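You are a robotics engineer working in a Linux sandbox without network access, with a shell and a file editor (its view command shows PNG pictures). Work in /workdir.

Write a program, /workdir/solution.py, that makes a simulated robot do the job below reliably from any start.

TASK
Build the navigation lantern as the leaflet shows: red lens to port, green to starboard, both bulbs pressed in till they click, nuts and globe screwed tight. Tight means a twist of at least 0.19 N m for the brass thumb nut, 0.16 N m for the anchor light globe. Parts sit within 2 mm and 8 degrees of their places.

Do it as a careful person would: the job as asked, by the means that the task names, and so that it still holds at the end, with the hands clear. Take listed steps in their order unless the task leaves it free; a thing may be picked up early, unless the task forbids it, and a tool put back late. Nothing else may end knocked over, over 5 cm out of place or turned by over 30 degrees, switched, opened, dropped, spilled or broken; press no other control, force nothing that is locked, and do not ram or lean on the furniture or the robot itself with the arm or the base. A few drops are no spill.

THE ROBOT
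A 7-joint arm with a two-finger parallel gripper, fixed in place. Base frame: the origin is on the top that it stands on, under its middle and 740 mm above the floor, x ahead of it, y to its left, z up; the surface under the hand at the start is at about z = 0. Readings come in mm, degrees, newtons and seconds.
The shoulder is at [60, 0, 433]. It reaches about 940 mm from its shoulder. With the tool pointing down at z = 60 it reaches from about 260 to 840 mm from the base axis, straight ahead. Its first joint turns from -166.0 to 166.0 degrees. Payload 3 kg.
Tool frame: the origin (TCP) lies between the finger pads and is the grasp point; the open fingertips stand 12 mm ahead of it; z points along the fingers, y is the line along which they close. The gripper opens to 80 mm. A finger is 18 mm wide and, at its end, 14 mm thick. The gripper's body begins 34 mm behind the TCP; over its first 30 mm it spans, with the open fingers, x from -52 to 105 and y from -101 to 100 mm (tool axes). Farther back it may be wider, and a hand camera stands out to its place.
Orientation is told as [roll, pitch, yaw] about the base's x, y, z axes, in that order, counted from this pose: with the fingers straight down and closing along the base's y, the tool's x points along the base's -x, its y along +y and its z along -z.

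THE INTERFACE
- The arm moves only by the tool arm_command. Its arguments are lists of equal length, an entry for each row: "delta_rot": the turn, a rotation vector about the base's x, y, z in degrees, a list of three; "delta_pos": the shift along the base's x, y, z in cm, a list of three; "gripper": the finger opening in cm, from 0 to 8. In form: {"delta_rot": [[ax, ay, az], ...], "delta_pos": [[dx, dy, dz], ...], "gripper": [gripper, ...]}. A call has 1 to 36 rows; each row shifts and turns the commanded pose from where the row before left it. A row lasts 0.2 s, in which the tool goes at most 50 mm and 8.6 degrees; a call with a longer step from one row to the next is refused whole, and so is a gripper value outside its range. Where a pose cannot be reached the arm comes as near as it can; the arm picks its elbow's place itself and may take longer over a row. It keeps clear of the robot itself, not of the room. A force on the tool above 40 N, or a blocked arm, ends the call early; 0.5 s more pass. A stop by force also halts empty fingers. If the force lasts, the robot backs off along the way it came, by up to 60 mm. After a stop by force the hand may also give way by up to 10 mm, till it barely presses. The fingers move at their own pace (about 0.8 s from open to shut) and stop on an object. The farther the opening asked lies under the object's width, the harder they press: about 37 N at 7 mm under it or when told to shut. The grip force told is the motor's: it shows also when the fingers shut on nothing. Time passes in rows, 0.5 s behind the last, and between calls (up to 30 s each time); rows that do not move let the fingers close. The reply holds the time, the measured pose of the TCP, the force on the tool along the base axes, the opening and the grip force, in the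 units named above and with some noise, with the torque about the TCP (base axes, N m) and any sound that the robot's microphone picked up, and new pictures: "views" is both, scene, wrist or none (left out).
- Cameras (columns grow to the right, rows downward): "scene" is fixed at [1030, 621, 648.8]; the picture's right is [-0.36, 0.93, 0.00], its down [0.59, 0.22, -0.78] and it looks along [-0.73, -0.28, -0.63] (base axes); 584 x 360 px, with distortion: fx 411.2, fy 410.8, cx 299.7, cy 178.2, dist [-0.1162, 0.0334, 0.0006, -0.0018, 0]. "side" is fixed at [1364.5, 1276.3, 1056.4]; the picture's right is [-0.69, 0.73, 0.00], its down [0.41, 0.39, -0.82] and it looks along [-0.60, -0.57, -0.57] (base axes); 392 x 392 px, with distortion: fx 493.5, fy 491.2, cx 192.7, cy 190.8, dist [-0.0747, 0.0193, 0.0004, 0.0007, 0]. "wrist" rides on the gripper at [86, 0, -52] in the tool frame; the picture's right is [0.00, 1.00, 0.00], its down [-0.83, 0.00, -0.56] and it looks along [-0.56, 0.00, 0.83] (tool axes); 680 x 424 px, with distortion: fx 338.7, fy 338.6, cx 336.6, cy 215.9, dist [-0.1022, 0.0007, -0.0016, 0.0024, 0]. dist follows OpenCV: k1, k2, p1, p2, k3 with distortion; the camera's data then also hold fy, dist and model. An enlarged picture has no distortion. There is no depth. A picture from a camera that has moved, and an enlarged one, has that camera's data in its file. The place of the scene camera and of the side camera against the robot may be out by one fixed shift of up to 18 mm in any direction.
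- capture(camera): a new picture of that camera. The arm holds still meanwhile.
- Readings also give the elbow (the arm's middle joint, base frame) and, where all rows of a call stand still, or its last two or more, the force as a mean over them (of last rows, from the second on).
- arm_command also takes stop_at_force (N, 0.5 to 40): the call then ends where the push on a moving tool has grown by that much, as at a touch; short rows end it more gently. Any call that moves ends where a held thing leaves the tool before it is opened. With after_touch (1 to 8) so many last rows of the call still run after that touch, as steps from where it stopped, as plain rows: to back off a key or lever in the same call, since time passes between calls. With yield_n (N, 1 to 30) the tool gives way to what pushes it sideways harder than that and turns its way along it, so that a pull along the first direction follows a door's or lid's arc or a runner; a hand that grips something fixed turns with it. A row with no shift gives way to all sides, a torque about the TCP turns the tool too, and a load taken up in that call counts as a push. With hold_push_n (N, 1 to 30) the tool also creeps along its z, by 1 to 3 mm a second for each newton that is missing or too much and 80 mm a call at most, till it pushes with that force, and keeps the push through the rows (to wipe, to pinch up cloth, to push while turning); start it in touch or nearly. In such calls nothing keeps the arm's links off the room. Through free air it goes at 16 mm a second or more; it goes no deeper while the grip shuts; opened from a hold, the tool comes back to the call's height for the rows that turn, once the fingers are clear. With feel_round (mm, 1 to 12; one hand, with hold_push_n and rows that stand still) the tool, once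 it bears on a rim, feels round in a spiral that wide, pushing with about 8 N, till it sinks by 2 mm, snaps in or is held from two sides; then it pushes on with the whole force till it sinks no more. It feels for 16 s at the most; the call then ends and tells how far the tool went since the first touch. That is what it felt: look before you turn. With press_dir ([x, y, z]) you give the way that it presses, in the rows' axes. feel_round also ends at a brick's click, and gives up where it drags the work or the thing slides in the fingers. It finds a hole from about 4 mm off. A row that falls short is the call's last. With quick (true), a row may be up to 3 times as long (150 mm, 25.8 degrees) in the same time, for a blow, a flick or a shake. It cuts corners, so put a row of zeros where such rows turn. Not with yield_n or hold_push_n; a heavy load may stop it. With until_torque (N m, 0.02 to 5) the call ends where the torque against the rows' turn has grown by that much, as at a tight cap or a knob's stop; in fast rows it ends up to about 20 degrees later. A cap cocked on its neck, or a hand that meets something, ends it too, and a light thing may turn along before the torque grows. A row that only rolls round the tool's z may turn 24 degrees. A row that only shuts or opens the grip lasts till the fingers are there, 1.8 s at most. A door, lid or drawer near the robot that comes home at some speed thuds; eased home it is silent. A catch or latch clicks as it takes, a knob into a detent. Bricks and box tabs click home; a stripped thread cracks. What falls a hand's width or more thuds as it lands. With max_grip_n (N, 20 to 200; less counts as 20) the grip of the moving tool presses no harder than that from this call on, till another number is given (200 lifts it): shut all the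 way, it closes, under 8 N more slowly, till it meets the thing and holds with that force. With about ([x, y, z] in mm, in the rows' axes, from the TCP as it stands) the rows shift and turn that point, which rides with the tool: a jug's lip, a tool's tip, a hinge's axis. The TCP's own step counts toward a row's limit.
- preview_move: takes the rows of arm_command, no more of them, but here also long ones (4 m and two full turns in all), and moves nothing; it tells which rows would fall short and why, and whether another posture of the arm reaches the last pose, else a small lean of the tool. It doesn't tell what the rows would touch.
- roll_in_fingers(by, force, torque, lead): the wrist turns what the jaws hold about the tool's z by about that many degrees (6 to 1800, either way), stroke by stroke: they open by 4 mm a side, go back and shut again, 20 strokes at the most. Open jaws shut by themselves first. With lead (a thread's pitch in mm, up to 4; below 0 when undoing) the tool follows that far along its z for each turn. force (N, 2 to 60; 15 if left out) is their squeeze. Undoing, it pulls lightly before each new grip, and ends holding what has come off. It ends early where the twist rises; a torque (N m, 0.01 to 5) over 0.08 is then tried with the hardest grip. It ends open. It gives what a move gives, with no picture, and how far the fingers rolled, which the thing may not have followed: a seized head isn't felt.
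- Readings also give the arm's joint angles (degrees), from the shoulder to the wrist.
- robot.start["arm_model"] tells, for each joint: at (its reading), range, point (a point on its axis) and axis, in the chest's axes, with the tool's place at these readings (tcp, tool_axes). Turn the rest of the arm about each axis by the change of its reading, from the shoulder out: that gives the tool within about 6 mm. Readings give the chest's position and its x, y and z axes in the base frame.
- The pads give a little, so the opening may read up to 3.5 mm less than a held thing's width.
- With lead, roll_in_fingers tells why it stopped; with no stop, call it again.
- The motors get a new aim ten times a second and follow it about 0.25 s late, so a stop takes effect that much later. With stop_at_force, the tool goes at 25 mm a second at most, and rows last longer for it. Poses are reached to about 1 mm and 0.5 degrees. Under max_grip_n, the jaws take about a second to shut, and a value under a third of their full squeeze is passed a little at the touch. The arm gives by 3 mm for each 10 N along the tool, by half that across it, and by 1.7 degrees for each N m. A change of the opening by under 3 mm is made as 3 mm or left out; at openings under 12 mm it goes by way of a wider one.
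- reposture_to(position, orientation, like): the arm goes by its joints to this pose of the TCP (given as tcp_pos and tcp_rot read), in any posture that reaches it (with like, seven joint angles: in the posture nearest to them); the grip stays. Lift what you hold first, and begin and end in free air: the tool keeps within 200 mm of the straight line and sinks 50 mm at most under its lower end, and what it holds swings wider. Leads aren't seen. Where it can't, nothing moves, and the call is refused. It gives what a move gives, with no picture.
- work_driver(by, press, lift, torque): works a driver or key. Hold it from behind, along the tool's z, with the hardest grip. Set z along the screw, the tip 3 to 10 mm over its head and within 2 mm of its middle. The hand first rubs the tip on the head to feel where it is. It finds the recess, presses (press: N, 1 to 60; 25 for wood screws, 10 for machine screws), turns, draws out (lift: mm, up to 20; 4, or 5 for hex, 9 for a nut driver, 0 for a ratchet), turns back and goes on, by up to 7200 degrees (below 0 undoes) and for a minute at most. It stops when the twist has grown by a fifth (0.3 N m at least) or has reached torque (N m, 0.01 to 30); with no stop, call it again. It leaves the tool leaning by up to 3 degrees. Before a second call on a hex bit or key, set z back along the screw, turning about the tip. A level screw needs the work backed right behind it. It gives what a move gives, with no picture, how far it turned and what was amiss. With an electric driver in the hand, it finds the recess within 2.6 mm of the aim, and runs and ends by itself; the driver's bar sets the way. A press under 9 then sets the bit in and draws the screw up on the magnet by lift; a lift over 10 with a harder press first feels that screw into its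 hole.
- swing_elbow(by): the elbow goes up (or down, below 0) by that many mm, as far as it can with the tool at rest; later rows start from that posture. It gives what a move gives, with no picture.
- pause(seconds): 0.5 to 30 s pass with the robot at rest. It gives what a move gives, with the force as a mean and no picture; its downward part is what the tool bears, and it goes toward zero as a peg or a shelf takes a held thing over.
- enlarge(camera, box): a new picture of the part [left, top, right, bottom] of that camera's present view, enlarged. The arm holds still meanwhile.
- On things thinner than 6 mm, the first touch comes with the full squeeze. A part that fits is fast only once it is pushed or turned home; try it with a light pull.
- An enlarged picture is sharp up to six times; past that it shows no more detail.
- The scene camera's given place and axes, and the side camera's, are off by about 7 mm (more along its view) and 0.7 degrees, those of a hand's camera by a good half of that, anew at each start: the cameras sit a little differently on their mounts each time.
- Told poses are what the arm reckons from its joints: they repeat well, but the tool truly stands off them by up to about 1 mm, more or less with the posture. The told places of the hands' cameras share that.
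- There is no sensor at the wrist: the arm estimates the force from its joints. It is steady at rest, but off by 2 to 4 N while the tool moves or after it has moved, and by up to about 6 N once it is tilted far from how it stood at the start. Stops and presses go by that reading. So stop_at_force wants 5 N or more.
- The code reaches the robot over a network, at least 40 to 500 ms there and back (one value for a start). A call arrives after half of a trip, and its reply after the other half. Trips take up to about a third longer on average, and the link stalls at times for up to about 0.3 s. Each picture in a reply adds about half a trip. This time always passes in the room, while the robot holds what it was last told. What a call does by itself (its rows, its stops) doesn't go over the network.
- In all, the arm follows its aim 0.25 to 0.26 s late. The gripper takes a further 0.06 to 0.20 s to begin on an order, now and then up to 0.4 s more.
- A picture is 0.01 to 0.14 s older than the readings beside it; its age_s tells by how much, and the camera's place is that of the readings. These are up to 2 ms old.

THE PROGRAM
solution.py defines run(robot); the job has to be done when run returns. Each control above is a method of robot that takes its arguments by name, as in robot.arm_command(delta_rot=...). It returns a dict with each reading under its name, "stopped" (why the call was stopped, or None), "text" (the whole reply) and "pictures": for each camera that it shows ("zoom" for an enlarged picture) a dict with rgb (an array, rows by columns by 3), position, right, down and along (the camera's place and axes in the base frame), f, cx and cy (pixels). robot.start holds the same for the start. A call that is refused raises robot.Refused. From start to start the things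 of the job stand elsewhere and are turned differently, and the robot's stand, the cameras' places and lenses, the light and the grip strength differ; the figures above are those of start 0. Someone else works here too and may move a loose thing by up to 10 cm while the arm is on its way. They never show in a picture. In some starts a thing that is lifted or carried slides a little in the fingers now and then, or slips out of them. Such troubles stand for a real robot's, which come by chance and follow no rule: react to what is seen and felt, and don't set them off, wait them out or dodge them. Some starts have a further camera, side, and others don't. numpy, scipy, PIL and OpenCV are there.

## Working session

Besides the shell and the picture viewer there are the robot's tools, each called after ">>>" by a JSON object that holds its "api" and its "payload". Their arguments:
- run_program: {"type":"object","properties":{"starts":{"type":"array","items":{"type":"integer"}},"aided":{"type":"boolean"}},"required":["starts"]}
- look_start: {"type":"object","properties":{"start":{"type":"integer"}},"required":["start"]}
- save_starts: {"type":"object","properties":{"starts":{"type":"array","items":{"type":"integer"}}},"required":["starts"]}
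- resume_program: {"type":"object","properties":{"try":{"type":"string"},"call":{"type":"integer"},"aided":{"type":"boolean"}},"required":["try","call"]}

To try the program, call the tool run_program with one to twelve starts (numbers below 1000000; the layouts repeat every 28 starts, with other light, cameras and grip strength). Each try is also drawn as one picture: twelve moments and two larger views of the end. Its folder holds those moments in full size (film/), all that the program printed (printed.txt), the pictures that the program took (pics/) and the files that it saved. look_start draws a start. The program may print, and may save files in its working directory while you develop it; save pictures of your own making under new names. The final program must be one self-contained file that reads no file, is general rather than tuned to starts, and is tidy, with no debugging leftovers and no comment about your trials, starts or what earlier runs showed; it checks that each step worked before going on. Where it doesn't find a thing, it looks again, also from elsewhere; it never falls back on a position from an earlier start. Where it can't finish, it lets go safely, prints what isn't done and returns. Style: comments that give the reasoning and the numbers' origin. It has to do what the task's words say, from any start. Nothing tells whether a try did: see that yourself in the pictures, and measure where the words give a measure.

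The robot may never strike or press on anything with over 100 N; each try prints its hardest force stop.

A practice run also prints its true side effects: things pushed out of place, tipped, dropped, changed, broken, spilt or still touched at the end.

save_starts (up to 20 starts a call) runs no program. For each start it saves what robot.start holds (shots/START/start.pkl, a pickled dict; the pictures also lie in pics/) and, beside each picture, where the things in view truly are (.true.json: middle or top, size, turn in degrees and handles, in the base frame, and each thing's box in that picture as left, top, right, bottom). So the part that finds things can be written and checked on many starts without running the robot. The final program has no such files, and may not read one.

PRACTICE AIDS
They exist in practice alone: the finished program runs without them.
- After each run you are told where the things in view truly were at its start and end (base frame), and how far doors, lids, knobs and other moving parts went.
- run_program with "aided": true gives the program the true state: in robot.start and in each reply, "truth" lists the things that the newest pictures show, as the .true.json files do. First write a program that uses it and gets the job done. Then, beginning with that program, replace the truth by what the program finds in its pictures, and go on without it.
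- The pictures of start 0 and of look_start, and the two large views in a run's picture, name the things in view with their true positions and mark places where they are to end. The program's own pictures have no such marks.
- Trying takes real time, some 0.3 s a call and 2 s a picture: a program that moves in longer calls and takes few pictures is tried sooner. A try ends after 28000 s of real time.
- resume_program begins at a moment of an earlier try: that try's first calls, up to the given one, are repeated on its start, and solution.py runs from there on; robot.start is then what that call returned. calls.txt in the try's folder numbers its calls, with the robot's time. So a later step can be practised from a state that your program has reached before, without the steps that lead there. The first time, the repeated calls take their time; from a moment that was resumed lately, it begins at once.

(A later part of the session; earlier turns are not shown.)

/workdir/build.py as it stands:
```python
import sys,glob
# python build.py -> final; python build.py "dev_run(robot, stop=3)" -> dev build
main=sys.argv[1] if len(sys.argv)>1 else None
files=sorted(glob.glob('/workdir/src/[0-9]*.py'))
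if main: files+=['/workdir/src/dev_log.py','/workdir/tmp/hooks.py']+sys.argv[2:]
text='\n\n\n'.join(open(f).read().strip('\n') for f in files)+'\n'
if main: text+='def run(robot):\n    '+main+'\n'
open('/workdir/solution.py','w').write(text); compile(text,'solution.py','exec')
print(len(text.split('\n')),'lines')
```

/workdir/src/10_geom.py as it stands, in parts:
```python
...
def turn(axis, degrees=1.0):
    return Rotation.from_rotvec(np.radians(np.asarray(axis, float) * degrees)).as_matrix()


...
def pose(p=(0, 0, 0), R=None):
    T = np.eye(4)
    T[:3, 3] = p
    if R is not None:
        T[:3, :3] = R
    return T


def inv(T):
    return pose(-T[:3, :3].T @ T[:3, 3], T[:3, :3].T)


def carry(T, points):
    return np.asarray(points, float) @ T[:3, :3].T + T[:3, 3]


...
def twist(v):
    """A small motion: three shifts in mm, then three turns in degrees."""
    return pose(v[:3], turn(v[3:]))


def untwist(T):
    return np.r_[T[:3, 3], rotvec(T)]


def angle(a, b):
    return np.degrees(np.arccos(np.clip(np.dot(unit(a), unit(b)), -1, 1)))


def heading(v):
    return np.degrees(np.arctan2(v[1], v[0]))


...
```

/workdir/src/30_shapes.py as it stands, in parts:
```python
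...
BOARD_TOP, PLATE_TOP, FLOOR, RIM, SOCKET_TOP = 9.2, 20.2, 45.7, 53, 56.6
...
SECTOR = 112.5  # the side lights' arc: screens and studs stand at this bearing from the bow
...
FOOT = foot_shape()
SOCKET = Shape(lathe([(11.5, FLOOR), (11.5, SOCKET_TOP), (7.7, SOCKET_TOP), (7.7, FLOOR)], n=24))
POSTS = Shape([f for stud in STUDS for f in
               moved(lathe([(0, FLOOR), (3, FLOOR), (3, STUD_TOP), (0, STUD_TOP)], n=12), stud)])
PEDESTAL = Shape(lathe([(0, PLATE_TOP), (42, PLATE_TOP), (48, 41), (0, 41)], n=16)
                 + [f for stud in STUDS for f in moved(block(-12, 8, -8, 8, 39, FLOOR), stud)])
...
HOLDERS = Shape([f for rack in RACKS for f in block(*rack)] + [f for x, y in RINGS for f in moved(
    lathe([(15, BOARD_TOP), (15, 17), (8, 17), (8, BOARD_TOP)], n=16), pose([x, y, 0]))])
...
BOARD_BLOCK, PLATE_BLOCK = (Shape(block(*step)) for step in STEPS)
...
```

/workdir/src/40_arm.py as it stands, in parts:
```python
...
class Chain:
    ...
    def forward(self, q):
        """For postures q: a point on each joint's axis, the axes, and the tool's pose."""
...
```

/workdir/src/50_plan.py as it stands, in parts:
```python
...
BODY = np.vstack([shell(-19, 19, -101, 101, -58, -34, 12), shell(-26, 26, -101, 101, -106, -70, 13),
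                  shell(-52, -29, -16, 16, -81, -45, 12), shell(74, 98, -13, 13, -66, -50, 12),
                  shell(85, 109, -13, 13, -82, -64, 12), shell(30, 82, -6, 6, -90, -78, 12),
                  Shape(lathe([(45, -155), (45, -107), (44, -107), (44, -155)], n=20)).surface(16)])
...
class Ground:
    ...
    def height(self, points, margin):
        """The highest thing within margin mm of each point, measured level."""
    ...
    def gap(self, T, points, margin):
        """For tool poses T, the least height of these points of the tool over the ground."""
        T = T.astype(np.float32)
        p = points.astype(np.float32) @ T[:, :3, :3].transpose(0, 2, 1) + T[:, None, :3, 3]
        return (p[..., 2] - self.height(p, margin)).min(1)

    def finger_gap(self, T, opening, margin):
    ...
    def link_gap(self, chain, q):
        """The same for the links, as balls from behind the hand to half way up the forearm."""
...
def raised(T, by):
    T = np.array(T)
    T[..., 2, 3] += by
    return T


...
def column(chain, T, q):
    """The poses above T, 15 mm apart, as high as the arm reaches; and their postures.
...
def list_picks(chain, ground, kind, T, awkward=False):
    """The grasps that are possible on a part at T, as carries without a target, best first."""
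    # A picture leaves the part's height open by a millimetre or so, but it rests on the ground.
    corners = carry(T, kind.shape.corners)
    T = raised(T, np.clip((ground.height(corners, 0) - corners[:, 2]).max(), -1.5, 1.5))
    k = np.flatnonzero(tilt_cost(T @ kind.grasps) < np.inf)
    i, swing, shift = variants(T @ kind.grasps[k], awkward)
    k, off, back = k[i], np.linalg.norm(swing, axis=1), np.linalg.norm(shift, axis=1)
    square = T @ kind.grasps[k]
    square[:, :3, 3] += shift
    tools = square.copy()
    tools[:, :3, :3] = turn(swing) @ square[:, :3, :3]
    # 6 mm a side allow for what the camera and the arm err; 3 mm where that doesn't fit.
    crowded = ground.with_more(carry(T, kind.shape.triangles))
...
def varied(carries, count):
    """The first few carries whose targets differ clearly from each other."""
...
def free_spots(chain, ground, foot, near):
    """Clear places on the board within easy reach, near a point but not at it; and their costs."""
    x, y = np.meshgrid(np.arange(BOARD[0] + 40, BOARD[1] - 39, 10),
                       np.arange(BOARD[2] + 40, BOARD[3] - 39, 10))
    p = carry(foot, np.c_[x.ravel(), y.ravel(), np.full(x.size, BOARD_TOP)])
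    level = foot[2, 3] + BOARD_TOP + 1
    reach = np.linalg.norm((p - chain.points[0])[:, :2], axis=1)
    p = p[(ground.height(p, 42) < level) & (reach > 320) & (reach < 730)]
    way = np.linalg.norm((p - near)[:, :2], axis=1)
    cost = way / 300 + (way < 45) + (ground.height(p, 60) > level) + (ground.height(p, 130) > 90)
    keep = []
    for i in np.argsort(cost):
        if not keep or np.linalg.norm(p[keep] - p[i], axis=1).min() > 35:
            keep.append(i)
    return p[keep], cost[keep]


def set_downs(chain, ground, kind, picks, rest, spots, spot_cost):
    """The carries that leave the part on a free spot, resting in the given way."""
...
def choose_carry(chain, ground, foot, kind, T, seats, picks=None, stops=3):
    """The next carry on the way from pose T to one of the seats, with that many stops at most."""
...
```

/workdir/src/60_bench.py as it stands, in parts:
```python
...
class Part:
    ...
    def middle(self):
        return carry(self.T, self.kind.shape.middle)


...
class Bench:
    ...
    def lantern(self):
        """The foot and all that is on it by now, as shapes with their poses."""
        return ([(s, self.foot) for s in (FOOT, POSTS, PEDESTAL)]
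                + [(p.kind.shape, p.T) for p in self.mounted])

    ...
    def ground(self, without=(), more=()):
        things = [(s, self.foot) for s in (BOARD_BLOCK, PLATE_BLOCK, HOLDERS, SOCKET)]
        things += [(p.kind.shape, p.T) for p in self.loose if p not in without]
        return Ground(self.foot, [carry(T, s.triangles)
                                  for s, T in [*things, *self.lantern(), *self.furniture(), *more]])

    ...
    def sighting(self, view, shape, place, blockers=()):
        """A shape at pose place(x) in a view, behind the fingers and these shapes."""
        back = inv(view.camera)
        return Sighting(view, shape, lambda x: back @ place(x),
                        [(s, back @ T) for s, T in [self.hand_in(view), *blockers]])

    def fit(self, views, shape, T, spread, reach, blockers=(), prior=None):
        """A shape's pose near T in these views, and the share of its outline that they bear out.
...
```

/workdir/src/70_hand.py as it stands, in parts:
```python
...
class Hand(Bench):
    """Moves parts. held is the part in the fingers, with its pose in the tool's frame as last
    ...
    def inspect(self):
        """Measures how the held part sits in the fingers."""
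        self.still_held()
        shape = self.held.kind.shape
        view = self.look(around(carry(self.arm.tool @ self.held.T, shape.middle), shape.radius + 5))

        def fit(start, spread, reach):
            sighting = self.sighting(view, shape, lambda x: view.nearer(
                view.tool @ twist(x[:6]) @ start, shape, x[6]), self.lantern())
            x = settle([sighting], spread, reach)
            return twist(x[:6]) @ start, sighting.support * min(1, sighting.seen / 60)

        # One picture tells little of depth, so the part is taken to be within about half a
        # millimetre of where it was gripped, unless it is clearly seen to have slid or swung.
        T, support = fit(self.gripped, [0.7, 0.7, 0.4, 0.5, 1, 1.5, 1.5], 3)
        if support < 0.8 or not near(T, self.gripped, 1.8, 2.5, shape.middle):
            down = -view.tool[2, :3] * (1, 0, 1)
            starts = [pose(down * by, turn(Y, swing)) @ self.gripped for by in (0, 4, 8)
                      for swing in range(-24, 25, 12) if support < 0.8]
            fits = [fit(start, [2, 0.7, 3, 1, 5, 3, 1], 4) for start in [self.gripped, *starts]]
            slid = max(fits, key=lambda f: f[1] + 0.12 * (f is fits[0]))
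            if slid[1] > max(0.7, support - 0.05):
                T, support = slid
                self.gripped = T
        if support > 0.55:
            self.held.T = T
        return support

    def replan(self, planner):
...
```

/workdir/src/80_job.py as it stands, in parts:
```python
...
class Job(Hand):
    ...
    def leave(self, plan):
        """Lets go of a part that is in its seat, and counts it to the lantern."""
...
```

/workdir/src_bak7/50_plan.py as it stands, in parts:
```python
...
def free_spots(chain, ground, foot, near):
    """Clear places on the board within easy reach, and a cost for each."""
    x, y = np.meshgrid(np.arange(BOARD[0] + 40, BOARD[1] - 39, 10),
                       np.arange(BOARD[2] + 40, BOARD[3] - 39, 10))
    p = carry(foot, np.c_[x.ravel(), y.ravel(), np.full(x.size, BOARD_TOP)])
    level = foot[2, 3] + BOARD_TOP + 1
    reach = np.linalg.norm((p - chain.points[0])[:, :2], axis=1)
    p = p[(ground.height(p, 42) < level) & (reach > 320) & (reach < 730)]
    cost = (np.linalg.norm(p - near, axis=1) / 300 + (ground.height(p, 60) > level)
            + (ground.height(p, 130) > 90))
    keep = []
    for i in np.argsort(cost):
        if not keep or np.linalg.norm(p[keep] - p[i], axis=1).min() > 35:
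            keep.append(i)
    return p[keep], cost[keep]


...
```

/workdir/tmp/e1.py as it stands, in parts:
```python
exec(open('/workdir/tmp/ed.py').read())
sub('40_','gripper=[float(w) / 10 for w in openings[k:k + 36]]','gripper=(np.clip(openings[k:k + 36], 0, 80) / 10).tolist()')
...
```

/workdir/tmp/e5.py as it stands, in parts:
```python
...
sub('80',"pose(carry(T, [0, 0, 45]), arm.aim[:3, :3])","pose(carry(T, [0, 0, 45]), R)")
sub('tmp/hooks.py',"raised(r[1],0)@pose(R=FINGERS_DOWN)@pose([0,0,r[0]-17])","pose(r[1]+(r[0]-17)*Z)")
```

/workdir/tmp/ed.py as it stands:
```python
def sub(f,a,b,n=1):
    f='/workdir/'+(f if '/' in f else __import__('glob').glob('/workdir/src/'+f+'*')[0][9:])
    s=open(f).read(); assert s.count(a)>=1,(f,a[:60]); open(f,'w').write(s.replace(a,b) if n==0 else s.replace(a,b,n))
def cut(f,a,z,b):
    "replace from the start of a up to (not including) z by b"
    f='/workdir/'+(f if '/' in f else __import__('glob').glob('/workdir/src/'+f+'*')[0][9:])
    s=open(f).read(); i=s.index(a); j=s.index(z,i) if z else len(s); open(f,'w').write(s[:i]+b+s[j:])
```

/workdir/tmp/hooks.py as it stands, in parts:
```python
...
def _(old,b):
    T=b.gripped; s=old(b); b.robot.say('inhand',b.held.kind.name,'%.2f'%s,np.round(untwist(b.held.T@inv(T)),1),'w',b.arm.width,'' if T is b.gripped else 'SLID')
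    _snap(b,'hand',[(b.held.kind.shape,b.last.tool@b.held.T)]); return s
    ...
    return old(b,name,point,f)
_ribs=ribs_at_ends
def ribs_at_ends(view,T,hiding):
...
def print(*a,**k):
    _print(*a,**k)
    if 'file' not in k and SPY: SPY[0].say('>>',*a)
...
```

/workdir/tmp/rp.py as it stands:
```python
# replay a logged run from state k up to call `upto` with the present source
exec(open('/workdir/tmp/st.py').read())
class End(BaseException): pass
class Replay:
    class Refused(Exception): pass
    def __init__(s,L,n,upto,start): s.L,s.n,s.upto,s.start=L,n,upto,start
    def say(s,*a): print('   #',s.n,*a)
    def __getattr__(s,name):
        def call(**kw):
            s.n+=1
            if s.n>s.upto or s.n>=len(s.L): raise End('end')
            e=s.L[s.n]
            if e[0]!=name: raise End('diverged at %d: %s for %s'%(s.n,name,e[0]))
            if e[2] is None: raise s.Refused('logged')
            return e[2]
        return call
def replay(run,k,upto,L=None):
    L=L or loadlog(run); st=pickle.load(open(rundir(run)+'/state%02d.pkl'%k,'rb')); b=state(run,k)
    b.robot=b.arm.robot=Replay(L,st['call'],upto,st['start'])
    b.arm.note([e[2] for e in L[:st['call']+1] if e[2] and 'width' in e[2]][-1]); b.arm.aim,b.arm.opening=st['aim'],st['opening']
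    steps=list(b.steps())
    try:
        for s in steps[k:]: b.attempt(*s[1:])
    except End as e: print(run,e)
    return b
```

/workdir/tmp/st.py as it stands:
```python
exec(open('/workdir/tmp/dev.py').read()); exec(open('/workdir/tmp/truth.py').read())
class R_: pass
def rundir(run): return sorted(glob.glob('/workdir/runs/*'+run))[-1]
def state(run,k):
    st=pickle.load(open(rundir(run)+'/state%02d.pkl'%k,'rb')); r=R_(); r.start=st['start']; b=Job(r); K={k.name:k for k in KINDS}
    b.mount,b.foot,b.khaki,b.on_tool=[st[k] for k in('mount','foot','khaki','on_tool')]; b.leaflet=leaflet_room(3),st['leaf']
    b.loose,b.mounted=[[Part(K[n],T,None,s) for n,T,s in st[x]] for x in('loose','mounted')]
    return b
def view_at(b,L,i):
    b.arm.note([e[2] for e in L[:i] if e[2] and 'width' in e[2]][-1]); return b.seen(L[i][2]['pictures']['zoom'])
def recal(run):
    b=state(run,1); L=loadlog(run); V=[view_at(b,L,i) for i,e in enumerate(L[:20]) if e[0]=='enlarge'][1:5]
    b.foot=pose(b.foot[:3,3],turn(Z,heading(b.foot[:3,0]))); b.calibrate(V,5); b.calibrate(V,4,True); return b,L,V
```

```bash
cd /workdir; cat > tmp/e2.py <<'E'
exec(open('/workdir/tmp/ed.py').read())
cut('70_','''            x = settle([sighting], spread, reach)
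            return twist(x[:6]) @ start, sighting.support * min(1, sighting.seen / 60)''','''        if support < 0.8 or not near''','''            x = settle([sighting], spread, reach)
            outline = sighting.rim.sum()
            return twist(x[:6]) @ start, sighting.support * min(1, outline / 40), outline

        # One picture tells little of depth, so the part is taken to be within about half a
        # millimetre of where it was gripped, unless it is clearly seen to have slid or swung.
        T, support, outline = fit(self.gripped, [0.7, 0.7, 0.4, 0.5, 1, 1.5, 1.5], 3)
        if outline < 35:
            return  # it is hidden, as a screen may be behind the large bulb
''')
sub('70_','''                T, support = slid
                self.gripped = T
        if support > 0.55:
            self.held.T = T
        return support
''','''                T, support, _ = slid
                self.gripped = T
        if support > 0.55:
            self.held.T = T
''')
sub('tmp/hooks.py','''T=b.gripped; s=old(b); b.robot.say('inhand',b.held.kind.name,'%.2f'%s,np''','''T=b.gripped; FITS.clear(); s=old(b); b.robot.say('inhand',b.held.kind.name,FITS[0],np''')
sub('tmp/hooks.py','''_ribs=ribs_at_ends''','''FITS=[]; _settle=settle
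def settle(S,*a,**k):
    x=_settle(S,*a,**k); FITS.append('%.2f/%d'%(S[0].support,S[0].rim.sum())); del FITS[40:]; return x
_ribs=ribs_at_ends''')
E
python tmp/e2.py
cat > tmp/q7.py <<'E'
exec(open('/workdir/tmp/rp.py').read())
src=open('/workdir/src/50_plan.py').read().replace("    T = raised(T, np.clip((ground.height(corners, 0) - corners[:, 2]).max(), -1.5, 1.5))\n","").replace("way / 300 + (way < 45)","np.linalg.norm(p - near, axis=1) / 300")
exec(src)
_s=settle; LOG=[]
def settle(S,*a,**k):
    x=_s(S,*a,**k); LOG.append((round(float(S[0].support),2),S[0].seen,int(S[0].rim.sum()))); return x
_i=Hand.inspect
def insp(b):
    LOG.clear(); g=b.gripped; r=_i(b)
    if g is not b.gripped or LOG[0][2]<70 or LOG[0][0]<.8: b.robot.say(b.held.kind.name,LOG[0],'best',max(LOG,key=lambda l:l[0]*min(1,l[2]/40)),'SLID' if g is not b.gripped else '',np.round(untwist(b.held.T@inv(g)),1))
    return r
Hand.inspect=insp
for run in sys.argv[1:]: replay(run,1,900)
E
(timeout 560 python tmp/q7.py 030_start11 030_start9 030_start7 030_start16 > tmp/a.txt 2>&1 &  timeout 560 python tmp/q7.py 030_start3 030_start19 029_start4 > tmp/b.txt 2>&1; wait); cat tmp/a.txt tmp/b.txt
```

```text
   # 33 large bulb (0.34, 231, 114) best (0.67, 186, 94)  [-0.  0. -0.  0.  0.  0.]
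   # 37 large bulb (0.37, 225, 104) best (0.66, 181, 90)  [-0.  0. -0.  0.  0.  0.]
   # 115 screen (0.64, 81, 0) best (0.64, 81, 0)  [-1.3  0.  -0.6 -0.2 -0.1  0.1]
030_start11 diverged at 117: arm_command for pause
   # 70 large bulb (0.63, 302, 152) best (0.94, 296, 128) SLID [  4.7   0.1  -0.1  -1.1 -18.   -1.2]
   # 121 screen (0.68, 93, 0) best (0.68, 93, 0)  [-0.2  0.  -0.1 -0.1  0.1  0.3]
   # 150 screen (0.54, 372, 202) best (1.0, 372, 203) SLID [-0.3  0.4  0.1 10.7  0.  -2. ]
   # 171 screen (0.78, 399, 228) best (0.84, 401, 232) SLID [ 0.2  0.7 -1.3 -6.2 -0.9  2.7]
   # 205 screen (0.43, 92, 0) best (0.43, 92, 0)  [-0.1  0.  -0.  -0.1 -0.1  0.3]
030_start9 diverged at 207: arm_command for pause
   # 88 large bulb (0.66, 341, 179) best (0.87, 384, 193) SLID [ -0.2   0.    0.8   0.3 -11.3  -0.2]
   # 119 screen (1.0, 62, 8) best (1.0, 62, 8)  [-0.4  0.2 -0.2 -0.2 -0.1 -0.7]
   # 187 red lens (0.98, 84, 41) best (0.98, 84, 41)  [-0.  -0.3 -0.2  1.1  0.3 -0.4]
   # 214 green lens (0.56, 258, 156) best (1.0, 239, 133) SLID [ -1.8  -0.2  -5.2   1.  -10.7  -5.5]
   # 249 green lens (1.0, 82, 33) best (1.0, 82, 33)  [ 0.1 -0.3 -0.1  0.8 -0.2  0. ]
   # 283 stern lens (1.0, 134, 65) best (1.0, 134, 65)  [ 0.4  0.2 -0.  -0.7  0.4 -0.6]
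030_start7 diverged at 290: reposture_to for arm_command
   # 37 large bulb (1.0, 389, 180) best (1.0, 389, 180) SLID [-0.1  0.2  0.5  0.   3.8 -1.2]
   # 72 large bulb (0.74, 343, 182) best (0.93, 382, 180) SLID [  4.5  -0.2   0.7  -0.6 -19.1  -1.1]
   # 119 screen (1.0, 70, 7) best (1.0, 70, 7)  [-0.2  0.4 -0.2 -0.1 -0.1 -1.8]
   # 257 red lens (1.0, 83, 37) best (1.0, 83, 37)  [ 0.1 -0.3 -0.   1.1  0.4 -0.6]
   # 281 green lens (0.92, 297, 192) best (0.93, 296, 192) SLID [ 1.3 -0.3 -1.1  1.3  0.1  2.3]
030_start16 diverged at 332: reposture_to for arm_command
   # 61 large bulb (0.96, 370, 233) best (0.97, 369, 230) SLID [ 0.6  0.1  3.   0.5 -2.6  0.6]
030_start3 diverged at 204: reposture_to for arm_command
   # 38 large bulb (0.99, 353, 186) best (1.0, 344, 177) SLID [-1.5  0.1 -1.5 -0.  -0.2 -0.7]
   # 54 large bulb (0.79, 353, 197) best (0.81, 390, 186) SLID [-0.   0.1  0.2 -0.2 -0.3 -1.2]
   # 68 large bulb (0.65, 306, 155) best (0.95, 299, 128) SLID [  4.4  -0.   -0.3  -0.9 -18.7  -1.5]
   # 106 screen (0.77, 91, 0) best (0.77, 91, 0)  [-0.2  0.1 -0.2 -0.1 -0.4  0. ]
030_start19 diverged at 108: arm_command for pause
   # 106 large bulb (0.71, 297, 139) best (0.97, 309, 134) SLID [  4.7   0.   -0.8   0.6 -16.8   0.8]
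   # 133 screen (1.0, 108, 11) best (1.0, 108, 11)  [-0.4  0.  -0.3 -0.2 -0.3  0. ]
   # 161 screen (1.0, 106, 11) best (1.0, 106, 11)  [-0.3  0.  -0.2 -0.2 -0.2  0. ]
029_start4 diverged at 176: reposture_to for arm_command
```

```bash
cd /workdir; cat > tmp/e3.py <<'E'
exec(open('/workdir/tmp/ed.py').read())
sub('60_','for s in (FOOT, POSTS, PEDESTAL)]','for s in (FOOT, SOCKET, POSTS, PEDESTAL)]')
sub('60_','(BOARD_BLOCK, PLATE_BLOCK, HOLDERS, SOCKET)]','(BOARD_BLOCK, PLATE_BLOCK, HOLDERS)]')
E
python tmp/e3.py; grep -E "inhand large|plan.*large" runs/030_start11/trace.txt | head; sed -i 's/replay(run,1,900)/replay(run,1,110)/' tmp/q7.py;  timeout 560 python tmp/q7.py 030_start9 030_start7 030_start16 030_start19 029_start4; ls runs/030_start11/o003*
```

```text
   # plan 0.8s large bulb cost 3.7 final False w24 o36 T0 tilt 8>8 to [634.8,218.0,21.1] r1
   # inhand large bulb 1.00 [ 0.3  0.1  0.1 -0.  -0.   0.1] w 22.6 
   # inhand large bulb 0.99 [0.3 0.1 0.1 0.  0.  0.1] w 22.6 
   # plan 0.5s large bulb cost 8.4 final False w24 o36 T0 tilt 30>60 to [684.8,200.7,9.1] r0
   # inhand large bulb 1.00 [-0.   0.1 -0.1  0.3 -0.3 -0.3] w 22.8 
   # inhand large bulb 1.00 [-0.   0.  -0.1 -0.1  0.2  0.2] w 22.8 
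   # plan 0.2s large bulb cost 1.2 final True w24 o36 T0 tilt 0>0 to [394.7,280.5,45.7] r0
   # inhand large bulb 0.99 [-0.2  0.1 -0.1  1.  -0.  -0. ] w 23.5 
   # inhand large bulb 1.00 [-0.2  0.1 -0.1  1.1 -0.  -0.1] w 23.5 
   # inhand large bulb 0.83 [ 0.1  0.3 -0.   0.8  0.5 -0.6] w 23.4 
030_start9 end
030_start7 end
   # 37 large bulb (1.0, 389, 180) best (1.0, 389, 180) SLID [-0.1  0.2  0.5  0.   3.8 -1.2]
030_start16 end
   # 38 large bulb (0.99, 353, 186) best (1.0, 344, 177) SLID [-1.5  0.1 -1.5 -0.  -0.2 -0.7]
   # 54 large bulb (0.79, 353, 197) best (0.81, 390, 186) SLID [-0.   0.1  0.2 -0.2 -0.3 -1.2]
   # 106 screen (0.77, 91, 0) best (0.77, 91, 0)  [-0.2  0.1 -0.2 -0.1 -0.4  0. ]
030_start19 diverged at 108: arm_command for pause
029_start4 end
runs/030_start11/o0033_hand.jpg
runs/030_start11/o0037_hand.jpg
```

```bash
cd /workdir; cp -r src src_bak8; python build.py "dev_run(robot)"; python -c "import ast;ast.parse(open('solution.py').read())"
```

```text
2363 lines
```

>>> {"api": "run_program", "payload": {"starts": [2,5,13,18]}}

```text
start 2: the program ran to its end; ended at 1326 s after 779 calls; force stops 0; side effects: none; picture: runs/031_start2/film.png
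truly, at the start (base frame, mm): light screen middle [176.0, 348.0, 32.0], turned -92.0 degrees; light screen middle [387.0, 597.0, 32.0], turned -33.0 degrees; red side lens middle [258.0, 760.0, 32.0], turned -130.0 degrees; white stern lens middle [148.0, 730.0, 32.0], turned 26.0 degrees; green side lens middle [169.0, 451.0, 32.0], turned 78.0 degrees; lantern deck middle [369.0, 195.0, 18.0], turned -90.0 degrees; large lantern bulb middle [443.0, 512.0, 21.0], turned 155.0 degrees; small lantern bulb middle [395.0, 75.0, 28.0], turned -90.0 degrees; brass thumb nut middle [170.0, 83.0, 17.0], turned -172.0 degrees; brass thumb nut middle [270.0, 203.0, 17.0], turned -85.0 degrees; brass thumb nut middle [278.0, 138.0, 17.0], turned -173.0 degrees; anchor light globe middle [289.0, 33.0, 37.0], turned 134.0 degrees; lantern foot middle [320.0, 395.0, 58.0], turned -90.0 degrees; lantern kit board middle [295.0, 395.0, 9.0], turned -90.0 degrees; lantern leaflet middle [585.0, 380.0, 133.0], turned -89.0 degrees
truly, at the end (base frame, mm): light screen middle [308.0, 423.0, 68.0], turned 112.0 degrees; light screen middle [309.0, 365.0, 68.0], turned -112.0 degrees; red side lens middle [338.0, 421.0, 68.0], turned 55.0 degrees; white stern lens middle [291.0, 394.0, 68.0], turned -180.0 degrees; green side lens middle [339.0, 368.0, 68.0], turned -56.0 degrees; lantern deck middle [329.0, 395.0, 100.0], turned -90.0 degrees; large lantern bulb middle [320.0, 394.0, 65.0], turned -157.0 degrees; small lantern bulb middle [321.0, 395.0, 115.0], turned -90.0 degrees; brass thumb nut middle [299.0, 342.0, 104.0], turned 59.0 degrees; brass thumb nut middle [299.0, 447.0, 103.0], turned -34.0 degrees; brass thumb nut middle [377.0, 394.0, 104.0], turned -11.0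 degrees; anchor light globe middle [321.0, 395.0, 124.0], turned 172.0 degrees; lantern foot middle [320.0, 394.0, 58.0], turned -90.0 degrees; lantern kit board middle [295.0, 395.0, 9.0], turned -90.0 degrees; lantern leaflet middle [585.0, 380.0, 133.0], turned -89.0 degrees
Trouble: the fingers did not shut on the nut
reached 19 t1323 real 2909 calls 778

start 5: the program ran to its end; ended at 1431 s after 754 calls; force stops 0; side effects: none; picture: runs/031_start5/film.png
truly, at the start (base frame, mm): light screen middle [54.0, 543.0, 23.0], turned 34.0 degrees; light screen middle [438.0, 409.0, 32.0], turned -167.0 degrees; red side lens middle [147.0, 669.0, 32.0], turned -143.0 degrees; white stern lens middle [245.0, 661.0, 32.0], turned -109.0 degrees; green side lens middle [382.0, 725.0, 32.0], turned 111.0 degrees; lantern deck middle [369.0, 195.0, 18.0], turned -90.0 degrees; large lantern bulb middle [296.0, 607.0, 21.0], turned -78.0 degrees; small lantern bulb middle [171.0, 155.0, 18.0], turned 60.0 degrees; brass thumb nut middle [164.0, 283.0, 17.0], turned -107.0 degrees; brass thumb nut middle [249.0, 233.0, 17.0], turned -176.0 degrees; brass thumb nut middle [305.0, 39.0, 17.0], turned -19.0 degrees; anchor light globe middle [231.0, 50.0, 37.0], turned -1.0 degrees
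truly, at the end (base frame, mm): light screen middle [308.0, 365.0, 68.0], turned -112.0 degrees; light screen middle [308.0, 424.0, 68.0], turned 113.0 degrees; red side lens middle [338.0, 422.0, 68.0], turned 55.0 degrees; white stern lens middle [290.0, 395.0, 68.0], turned 180.0 degrees; green side lens middle [338.0, 368.0, 68.0], turned -56.0 degrees; lantern deck middle [329.0, 394.0, 100.0], turned -90.0 degrees; large lantern bulb middle [320.0, 395.0, 65.0], turned -128.0 degrees; small lantern bulb middle [174.0, 155.0, 18.0], turned -13.0 degrees; brass thumb nut middle [298.0, 447.0, 103.0], turned -131.0 degrees; brass thumb nut middle [377.0, 395.0, 104.0], turned -10.0 degrees; brass thumb nut middle [298.0, 342.0, 104.0], turned -95.0 degrees; anchor light globe middle [349.0, 144.0, 37.0], turned 0.0 degrees; lantern foot middle [320.0, 395.0, 58.0], turned -90.0 degrees; lantern leaflet middle [577.0, 363.0, 133.0], turned -91.0 degrees; lantern kit board middle [295.0, 395.0, 9.0], turned -90.0 degrees
Trouble: no free way to the next pose
Trouble: no free way to the next pose
Trouble: no free way to the next pose
Trouble: no free way to the next pose
Trouble: no free way to the next pose
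Trouble: no free way to the next pose
Trouble: no free way to the next pose
Trouble: no free way to the next pose
Trouble: no free way to the next pose
Trouble: no free way to the next pose
NOT DONE 17 press the small bulb in
Trouble: no free way to the next pose
Trouble: no free way to the next pose
Trouble: no free way to the next pose
Trouble: no free way to the next pose
Trouble: no free way to the next pose
Trouble: no free way to the next pose
Trouble: no free way to the next pose
Trouble: no free way to the next pose

start 13: the program ran to its end; ended at 1272 s after 752 calls; force stops 1, the hardest at 40 N; side effects: none; picture: runs/031_start13/film.png
truly, at the start (base frame, mm): light screen middle [739.0, 230.0, 32.0], turned -46.0 degrees; light screen middle [559.0, 196.0, 32.0], turned -94.0 degrees; red side lens middle [631.0, 320.0, 32.0], turned -90.0 degrees; white stern lens middle [614.0, 428.0, 32.0], turned -28.0 degrees; green side lens middle [715.0, 198.0, 32.0], turned -132.0 degrees; lantern deck middle [398.0, -123.0, 18.0], turned -135.0 degrees; large lantern bulb middle [586.0, 157.0, 21.0], turned 32.0 degrees; small lantern bulb middle [332.0, -226.0, 28.0], turned -135.0 degrees; brass thumb nut middle [180.0, -59.0, 17.0], turned -153.0 degrees; brass thumb nut middle [284.0, 49.0, 17.0], turned 78.0 degrees; brass thumb nut middle [262.0, -52.0, 17.0], turned -170.0 degrees; anchor light globe middle [228.0, -149.0, 37.0], turned 28.0 degrees; lantern kit board middle [488.0, 71.0, 9.0], turned -135.0 degrees
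truly, at the end (base frame, mm): light screen middle [477.0, 41.0, 68.0], turned -158.0 degrees; light screen middle [517.0, 82.0, 68.0], turned 68.0 degrees; red side lens middle [538.0, 59.0, 68.0], turned 11.0 degrees; white stern lens middle [484.0, 73.0, 68.0], turned 136.0 degrees; green side lens middle [500.0, 21.0, 68.0], turned -101.0 degrees; lantern deck middle [512.0, 46.0, 100.0], turned -135.0 degrees; large lantern bulb middle [506.0, 53.0, 65.0], turned 59.0 degrees; small lantern bulb middle [506.0, 52.0, 115.0], turned -131.0 degrees; brass thumb nut middle [453.0, 31.0, 104.0], turned 134.0 degrees; brass thumb nut middle [546.0, 12.0, 104.0], turned -143.0 degrees; brass thumb nut middle [527.0, 105.0, 103.0], turned -167.0 degrees; anchor light globe middle [506.0, 53.0, 124.0], turned 48.0 degrees; lantern foot middle [506.0, 53.0, 58.0], turned -135.0 degrees; lantern kit board middle [488.0, 71.0, 9.0], turned -135.0 degrees; lantern leaflet middle [667.0, -152.0, 133.0], turned -135.0 degrees
reached 19 t1269 real 2761 calls 751

start 18: the program ran to its end; ended at 418 s after 264 calls; force stops 0; side effects: none; picture: runs/031_start18/film.png
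truly, at the start (base frame, mm): light screen middle [198.0, 511.0, 32.0], turned -13.0 degrees; light screen middle [257.0, 547.0, 32.0], turned 86.0 degrees; red side lens middle [96.0, 736.0, 8.0], turned 45.0 degrees; white stern lens middle [309.0, 722.0, 32.0], turned 101.0 degrees; green side lens middle [406.0, 657.0, 32.0], turned 116.0 degrees; lantern deck middle [369.0, 195.0, 18.0], turned -90.0 degrees; large lantern bulb middle [446.0, 522.0, 21.0], turned -72.0 degrees; small lantern bulb middle [284.0, 183.0, 18.0], turned -56.0 degrees; brass thumb nut middle [158.0, 222.0, 17.0], turned -57.0 degrees; brass thumb nut middle [262.0, 232.0, 17.0], turned 149.0 degrees; brass thumb nut middle [210.0, 129.0, 17.0], turned -90.0 degrees; anchor light globe middle [305.0, 78.0, 37.0], turned -67.0 degrees; lantern leaflet middle [591.0, 337.0, 133.0], turned -87.0 degrees; lantern foot middle [320.0, 395.0, 58.0], turned -90.0 degrees; lantern kit board middle [295.0, 395.0, 9.0], turned -90.0 degrees
truly, at the end (base frame, mm): light screen middle [308.0, 366.0, 68.0], turned -112.0 degrees; light screen middle [308.0, 424.0, 68.0], turned 113.0 degrees; red side lens middle [171.0, 676.0, 32.0], turned 0.0 degrees; white stern lens middle [309.0, 722.0, 32.0], turned 101.0 degrees; green side lens middle [406.0, 657.0, 32.0], turned 116.0 degrees; lantern deck middle [369.0, 195.0, 18.0], turned -90.0 degrees; large lantern bulb middle [320.0, 395.0, 65.0], turned -154.0 degrees; small lantern bulb middle [284.0, 183.0, 18.0], turned -56.0 degrees; brass thumb nut middle [158.0, 222.0, 17.0], turned -57.0 degrees; brass thumb nut middle [262.0, 232.0, 17.0], turned 149.0 degrees; brass thumb nut middle [210.0, 129.0, 17.0], turned -90.0 degrees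; anchor light globe middle [305.0, 78.0, 37.0], turned -67.0 degrees; teal crew t-shirt middle [272.0, 956.0, 34.0], its own corners (two of the hem, then the upper outer ends) [[238.0, 845.0, 11.0], [329.0, 951.0, 6.0], [315.0, 964.0, 18.0], [198.0, 917.0, 5.0]], the middle of its top edge [301.0, 1019.0, 9.0], 19% lying open; white washing basket middle [280.0, 948.0, 30.0], turned 0.0 degrees; lantern foot middle [320.0, 395.0, 58.0], turned -90.0 degrees; lantern kit board middle [295.0, 395.0, 9.0], turned -90.0 degrees
Trouble: the hand can't get at the red lens
Trouble: the hand can't get at the red lens
Trouble: the hand can't get at the red lens
Trouble: the hand can't get at the red lens
Trouble: the hand can't get at the red lens
Trouble: the hand can't get at the red lens
Trouble: the hand can't get at the red lens
Trouble: the hand can't get at the red lens
Trouble: the hand can't get at the red lens
Trouble: the hand can't get at the red lens
NOT DONE 4 set the red lens in to port
```

```bash
cd /workdir; grep -E "^   #" runs/031_start18/trace.txt | grep -vE "inhand.*[^D]$|foot" | sed -n '/DONE 3/,$p' | head -32 | cut -c1-220; echo; grep -E "^   #" runs/031_start5/trace.txt | grep -vE "inhand.*[^D]$|foot" | sed -n '/DONE 16/,$p' | head -24 | cut -c1-220; tail -50 runs/031_start5/trace.txt | grep -v "#" | tail -9 | cut -c1-260
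```

```text
   # DONE 3 set the starboard screen in t283 real 501
   # STATE 4 call 170
   # notice 1.5s ['red lens r2 [96.0,737.6,8.4] s1.8'] gone ['red lens']
   # plan 0.3s red lens cost 12.0 final False w58 o70 T0 tilt 24>68 to [137.4,676.1,9.4] r0
   # notice 1.6s ['red lens r2 [95.0,737.5,8.4] s3.8'] gone ['red lens']
   # notice 0.5s ['red lens r0 [170.2,677.4,31.3] s1.9'] gone ['red lens']
   # RIBS [6.900000095367432,2.5] up 1.0
   # plan 0.4s red lens None
   # plan 0.4s red lens None
   # >> Trouble: the hand can't get at the red lens
   # notice 0.8s ['red lens r2 [169.8,676.7,31.0] s1.7'] gone ['red lens']
   # RIBS [1.600000023841858,8.899999618530273] up -1.0
   # plan 0.4s red lens None
   # plan 0.4s red lens None
   # >> Trouble: the hand can't get at the red lens
   # notice 1.0s ['red lens r2 [170.0,676.7,31.3] s1.9'] gone ['red lens']
   # RIBS [1.600000023841858,9.0] up -1.0
   # plan 0.4s red lens None
   # plan 0.4s red lens None
   # >> Trouble: the hand can't get at the red lens
   # notice 1.0s ['red lens r2 [169.8,676.6,31.4] s1.9'] gone ['red lens']
   # RIBS [1.600000023841858,8.800000190734863] up -1.0
   # plan 0.4s red lens None
   # plan 0.4s red lens None
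   # >> Trouble: the hand can't get at the red lens
   # notice 1.0s ['red lens r2 [169.9,676.6,31.6] s1.9'] gone ['red lens']
   # RIBS [1.5,9.0] up -1.0
   # plan 0.4s red lens None
   # plan 0.4s red lens None
   # >> Trouble: the hand can't get at the red lens
   # notice 1.0s ['red lens r2 [169.7,676.6,31.4] s1.9'] gone ['red lens']
   # RIBS [1.5,8.699999809265137] up -1.0

   # DONE 16 tighten the starboard nut again, as the deck has settled t1302 real 2837
   # STATE 17 call 657
   # notice 1.0s ['small bulb r1 [173.1,154.6,18.1] s1.4'] gone ['small bulb']
   # plan 0.1s small bulb None
   # plan 0.8s small bulb cost 8.7 final False w38 o51 T0 tilt 38>4 to [315.8,213.9,18.0] r1
   # plan 0.7s globe cost 5.2 final False w53 o65 T0 tilt 15>15 to [388.9,15.1,8.8] r0
   # notice 1.2s ['globe r0 [231.0,50.4,36.0] s4.1'] gone ['globe']
   # >> Trouble: no free way to the next pose
   # notice 0.1s [] gone []
   # REPLAN False [349.0,145.1,8.8]
   # >> Trouble: no free way to the next pose
   # notice 0.1s [] gone []
   # REPLAN False [349.0,145.1,8.8]
   # >> Trouble: no free way to the next pose
   # notice 0.2s [] gone []
   # REPLAN False [349.0,145.1,8.8]
   # >> Trouble: no free way to the next pose
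   # notice 0.2s [] gone []
   # REPLAN False [349.0,145.1,8.8]
   # >> Trouble: no free way to the next pose
   # notice 0.2s [] gone []
   # REPLAN False [349.0,145.1,8.8]
   # >> Trouble: no free way to the next pose
   # notice 0.2s [] gone []
746 reposture_to {position: [349.2,144.6,131.8],orientation: [0.4,14.1,-29.5]} -> t1416 p[348.8,144.0,131.8] r[0.4,13.9,-29.7] F[-2.0,-3.2,-1.1] M[0.07,-0.18,-0.11] w52.0 g28.4  
747 arm_command {n: 2,d: [0.0,0.0,-45.0],r: [0.0,0.0,0.0],g: 0.0} -> t1417 p[349.2,144.3,86.5] r[0.4,13.8,-29.7] F[0.9,-2.2,0.5] M[0.01,0.16,-0.08] w52.0 g28.5  
748 pause {seconds: 0.5} -> t1418 p[349.0,144.2,86.8] r[0.4,13.9,-29.7] F[0.8,-2.4,0.4] M[0.02,0.16,-0.08] w52.0 g28.4  mean force: [0.73, -2.29, 0.32]
749 enlarge {camera: wrist,box: [151,188,529,424]} ->   1.64 times; it has an f, cx and cy of its own
750 arm_command {n: 15,d: [0.0,0.0,-36.4],r: [-0.0,-0.1,0.2],g: 0.0,stop_at_force: 6} -> t1423 p[349.1,144.7,54.2] r[0.4,13.9,-29.2] F[-1.1,-4.1,-0.3] M[0.27,0.0,-0.09] w52.0 g28.2 stopped in row 14: the force on the tool changed by as much as was asked; the c
751 arm_command {n: 1,d: [0.0,0.0,0.0],r: [0.0,0.0,0.0],g: 60.4} -> t1424 p[349.0,144.7,54.1] r[0.4,13.9,-29.2] F[-1.2,-4.1,0.2] M[0.28,-0.01,-0.08] w60.0 g0.0  mean force: [-1.19, -4.1, 0.22]
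752 arm_command {n: 4,d: [0.0,0.0,60.0],r: [0.0,0.0,0.0],g: 60.4} -> t1426 p[349.2,144.4,114.2] r[0.4,13.8,-29.2] F[0.2,-2.1,-0.3] M[0.11,0.25,-0.21] w60.0 g0.1  
753 arm_command {n: 4,d: [0.0,0.0,60.0],r: [0.0,0.0,0.0],g: 60.4} -> t1428 p[348.9,144.6,174.1] r[0.4,13.8,-29.1] F[1.0,-1.2,-0.6] M[0.07,0.24,-0.19] w60.0 g0.1  
754 arm_command {n: 10,d: [0.0,0.0,150.0],r: [0.0,0.0,0.0],g: 60.4} -> t1431 p[349.1,144.4,324.2] r[0.4,13.8,-29.2] F[-1.0,-1.9,-0.8] M[0.14,0.01,-0.24] w60.0 g0.1  
```

```bash
cd /workdir; sed -n '/STATE 17/,$p' runs/031_start5/trace.txt | grep -vE "pause|enlarge" | head -30 | cut -c1-200; sed -n '/STATE 17/,$p' runs/031_start5/trace.txt | grep -E "REPLAN|Trouble|REFUSED|plan " | uniq -c | tail -22 | cut -c1-150; ls runs/031_start18/o0[12][0-9][0-9]* | sed -n '/o017/,/o021/p' | tr '\n' ' '
```

```text
   # STATE 17 call 657
658 arm_command {n: 1,d: [0.0,0.0,30.0],r: [0.0,0.0,0.0],g: 34.0} -> t1304 p[297.8,342.2,142.2] r[0.1,0.1,-174.3] F[-1.1,-3.5,0.7] M[0.23,-0.05,-0.19] w33.6 g0.0  
659 reposture_to {position: [194.8,192.3,130.5],orientation: [20.0,0.0,180.0]} -> t1306 p[194.7,191.9,130.5] r[19.8,0.1,179.9] F[0.8,-0.6,-0.9] M[-0.14,0.36,-0.09] w33.6 g0.0  
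660 arm_command {n: 1,d: [0.0,0.0,-15.0],r: [0.0,0.0,0.0],g: 34.0} -> t1307 p[194.3,191.9,115.5] r[19.9,0.0,180.0] F[1.0,-3.6,0.8] M[0.22,0.33,0.03] w33.6 g0.1  
661 arm_command {n: 1,d: [0.0,0.0,0.0],r: [0.0,0.0,0.0],g: 80.0} -> t1308 p[194.3,191.8,115.6] r[19.9,0.0,180.0] F[0.9,-3.7,0.8] M[0.21,0.33,0.03] w80.0 g0.1  mean force: [1.0, -3.69, 0.73]
   # notice 1.0s ['small bulb r1 [173.1,154.6,18.1] s1.4'] gone ['small bulb']
   # plan 0.1s small bulb None
   # plan 0.8s small bulb cost 8.7 final False w38 o51 T0 tilt 38>4 to [315.8,213.9,18.0] r1
   # plan 0.7s globe cost 5.2 final False w53 o65 T0 tilt 15>15 to [388.9,15.1,8.8] r0
664 arm_command {n: 3,d: [0.0,0.0,90.0],r: [-4.1,2.9,-0.0],g: 80.0} -> t1315 p[194.5,192.5,205.3] r[23.8,-2.9,179.9] F[-0.1,-1.8,0.7] M[-0.04,0.19,-0.2] w80.0 g0.0  
665 reposture_to {position: [237.6,52.2,114.5],orientation: [3.7,11.5,-29.2]} -> t1318 p[237.4,52.0,114.4] r[3.4,11.6,-29.5] F[-1.0,-0.5,0.5] M[-0.02,0.09,0.08] w80.0 g0.0  
   # notice 1.2s ['globe r0 [231.0,50.4,36.0] s4.1'] gone ['globe']
668 arm_command {n: 1,d: [0.0,0.0,0.0],r: [0.0,0.0,0.0],g: 65.0} -> t1323 p[237.4,52.2,114.4] r[3.4,11.6,-29.3] F[-0.9,-0.6,0.4] M[-0.02,0.09,0.08] w64.8 g0.0  mean force: [-0.94, -0.61, 0.43]
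669 arm_command {n: 16,d: [-6.6,-1.8,-60.0],r: [-1.4,4.8,0.0],g: 65.0,stop_at_force: 8} -> t1327 p[231.0,50.1,54.0] r[0.1,15.1,-30.0] F[0.7,-2.2,0.5] M[0.08,0.12,0.05] w64.8 g0.2  
670 arm_command {n: 1,d: [0.0,0.0,0.0],r: [0.0,0.0,0.0],g: 0.0,max_grip_n: 30} -> t1329 p[231.0,50.1,54.0] r[0.1,15.1,-30.0] F[0.5,-2.2,0.0] M[0.08,0.1,0.03] w52.4 g29.4  mean force: [0.6, -2.19, 0.79
671 arm_command {n: 4,d: [6.5,1.9,60.0],r: [1.4,-4.8,-0.0],g: 0.0} -> t1331 p[236.8,51.8,113.5] r[3.9,11.6,-29.2] F[0.3,-2.6,-4.1] M[0.24,0.2,-0.17] w52.4 g28.3  
   # inhand globe 0.85/79 [0.2 0.3 0.1 0.  0.2 0.5] w 52.4 
   # >> Trouble: no free way to the next pose
   # notice 0.1s [] gone []
   # inhand globe 0.85/79 [0.2 0.3 0.1 0.  0.2 0.5] w 52.4 
   # REPLAN False [349.0,145.1,8.8]
   # >> Trouble: no free way to the next pose
   # notice 0.1s [] gone []
   # inhand globe 0.84/79 [ 0.2  0.3  0.1 -0.   0.3  0.7] w 52.4 
   # REPLAN False [349.0,145.1,8.8]
   # >> Trouble: no free way to the next pose
   # notice 0.2s [] gone []
   # inhand globe 0.84/79 [0.2 0.3 0.1 0.  0.3 0.7] w 52.4 
   # REPLAN False [349.0,145.1,8.8]
   # >> Trouble: no free way to the next pose
      1    # >> Trouble: no free way to the next pose
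      1    # REPLAN False [349.0,145.1,8.8]
      1    # >> Trouble: no free way to the next pose
      1    # REPLAN False [349.0,145.1,8.8]
      1    # >> Trouble: no free way to the next pose
      1    # REPLAN False [349.0,145.1,8.8]
      1    # >> Trouble: no free way to the next pose
      1    # REPLAN False [349.0,145.1,8.8]
      1    # >> Trouble: no free way to the next pose
      1    # REPLAN False [349.0,145.1,8.8]
      1    # >> Trouble: no free way to the next pose
      1    # REPLAN False [349.0,145.1,8.8]
      1    # >> Trouble: no free way to the next pose
      1    # REPLAN False [349.0,145.1,8.8]
      1    # >> Trouble: no free way to the next pose
      1    # REPLAN False [349.0,145.1,8.8]
      1    # >> Trouble: no free way to the next pose
      1    # REPLAN False [349.0,145.1,8.8]
      1    # >> Trouble: no free way to the next pose
      1    # REPLAN False [349.0,145.1,8.8]
      1    # >> Trouble: no free way to the next pose
      1    # REPLAN False [349.0,145.1,8.8]
runs/031_start18/o0170_sits.jpg runs/031_start18/o0173_notice722.jpg runs/031_start18/o0177_notice679.jpg runs/031_start18/o0183_hand.jpg runs/031_start18/o0188_hand.jpg runs/031_start18/o0196_notice721.jpg runs/031_start18/o0203_notice966.jpg runs/031_start18/o0210_notice511.jpg 
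```

```bash
cd /workdir; cat > tmp/q8.py <<'E'
exec(open('/workdir/tmp/rp.py').read())
_f=find_way
def find_way(chain,ground,ends,postures,opening,load):
    try: return _f(chain,ground,ends,postures,opening,load)
    except Trouble:
        global A; A=(chain,ground,ends,postures,opening,load); raise End('noway')
b=replay('031_start5',17,680)
chain,ground,ends,postures,opening,load=A
(up, leave), (down, arrive) = (column(chain, T, q) for T, q in zip(ends, postures))
print(len(up),len(down),postures)
for T,q in list(zip(up,leave))[::2]: print('up',T[:3,3].round(),round(angle(T[:3,2],-Z)),q.round())
for T,q in list(zip(down,arrive))[::4]: print('dn',T[:3,3].round(),round(angle(T[:3,2],-Z)),q.round())
for i,j in ((1,4),(4,7),(len(up)-1,len(down)-1)):
    q = np.linspace(leave[i], arrive[j], 20); T = chain.forward(q)[2]
    print([g.min().round() for g in [ground.finger_gap(T, opening, 14), ground.gap(T, BODY, 14), ground.link_gap(chain, q),ground.gap(T, load, 14)]], ground.gap(T, BODY, 14).round(), ground.link_gap(chain,q).round())
E
python tmp/q8.py
```

```text
031_start5 noway
1 31 [array([ 29.1,  13. ,   0.5, 171.6,  98.6,  11.9, -39.9]), array([  5.91,  23.57,   0.  , 153.84,  48.66,  16.58,   7.53])]
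up [238.  52. 114.] 12 [ 29.  13.   0. 172.  99.  12. -40.]
dn [389.  15.  87.] 15 [  6.  24.   0. 154.  49.  17.   8.]
dn [389.  15. 147.] 15 [  3.  10.   0. 159.  32.  23.  22.]
dn [389.  15. 207.] 15 [  0.  -3.   0. 162.  21.  33.  31.]
dn [389.  15. 267.] 15 [ -1. -15.   0. 161.  16.  45.  36.]
dn [389.  15. 327.] 15 [ -2. -24.   0. 159.  13.  56.  39.]
dn [389.  15. 387.] 15 [ -3. -30.   0. 154.  12.  67.  41.]
dn [389.  15. 447.] 15 [ -4. -34.   0. 147.  11.  77.  43.]
dn [389.  15. 507.] 15 [ -4. -35.   0. 140.  11.  86.  44.]Traceback (most recent call last):
  File "/workdir/tmp/q8.py", line 14, in <module>
    q = np.linspace(leave[i], arrive[j], 20); T = chain.forward(q)[2]
                    ~~~~~^^^
IndexError: list index out of range
```

```bash
cd /workdir; cat > tmp/q9.py <<'E'
exec(open('/workdir/tmp/rp.py').read())
_p=Hand.plan
def plan(b,part,planner,without=()):
    c=_p(b,part,planner,without)
    if c is None:
        global A; A=b,part; raise End('noplan')
    return c
Hand.plan=plan
replay('031_start18',4,210)
b,part=A; g=b.ground([part]); k=part.kind; print(part.T.round(2))
P=list_picks(b.chain,g,k,part.T); print(len(P),[(round(p.cost,1),round(p.width),round(angle((part.T@p.reach)[:3,2],-Z))) for p in P[:40]])
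spots,sc=free_spots(b.chain,g,b.foot,part.middle()); print(len(spots),spots[:8].round(),sc[:8])
seats=b.foot@pose([0,0,FLOOR],turn(Z,SECTOR/2))[None]
for rest in (0,1,2):
    S=set_downs(b.chain,g,k,P,rest,spots,sc); print('rest',rest,len(S))
    for o in varied(S,6):
        P2=list_picks(b.chain,g,k,o.target); s2,c2=free_spots(b.chain,g,b.foot,carry(o.target,k.shape.middle))
        print('  ',o.target[:3,3].round(),round(heading(o.target[:3,2])),round(o.cost,1),len(P2),len(set_downs(b.chain,g,k,P2,0,s2,c2)),bool(choose_carry(b.chain,g,b.foot,k,o.target,seats,stops=1)))
E
python tmp/q9.py
```

```text
031_start18 noplan
[[  1.     0.     0.   137.8 ]
 [  0.    -1.     0.   677.3 ]
 [  0.    -0.    -1.    53.82]
 [  0.     0.     0.     1.  ]]
32 [(np.float64(2.0), 58, 0), (np.float64(2.0), 58, 0), (np.float64(2.3), 58, 7), (np.float64(2.3), 58, 7), (np.float64(2.3), 58, 8), (np.float64(2.3), 58, 8), (np.float64(2.6), 58, 15), (np.float64(2.6), 58, 15), (np.float64(3.1), 58, 23), (np.float64(3.6), 58, 15), (np.float64(3.6), 58, 15), (np.float64(4.1), 58, 22), (np.float64(4.1), 58, 22), (np.float64(4.1), 58, 38), (np.float64(4.6), 58, 30), (np.float64(4.6), 58, 30), (np.float64(4.6), 58, 30), (np.float64(4.8), 58, 23), (np.float64(4.8), 58, 45), (np.float64(5.1), 58, 37), (np.float64(5.1), 58, 37), (np.float64(5.1), 58, 23), (np.float64(5.3), 58, 30), (np.float64(5.5), 58, 53), (np.float64(5.8), 58, 45), (np.float64(5.9), 58, 37), (np.float64(5.9), 58, 38), (np.float64(6.3), 58, 60), (np.float64(6.5), 58, 52), (np.float64(6.5), 58, 45), (np.float64(6.9), 58, 23), (np.float64(7.1), 58, 53)]
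21 [[190. 636.   9.]
 [200. 716.   9.]
 [220. 666.   9.]
 [240. 636.   9.]
 [280. 636.   9.]
 [170. 676.   9.]
 [170. 606.   9.]
 [260. 666.   9.]] [0.15 0.16 0.17 0.27 0.39 1.   1.24 1.3 ]
rest 0 0
rest 1 0
rest 2 0
```

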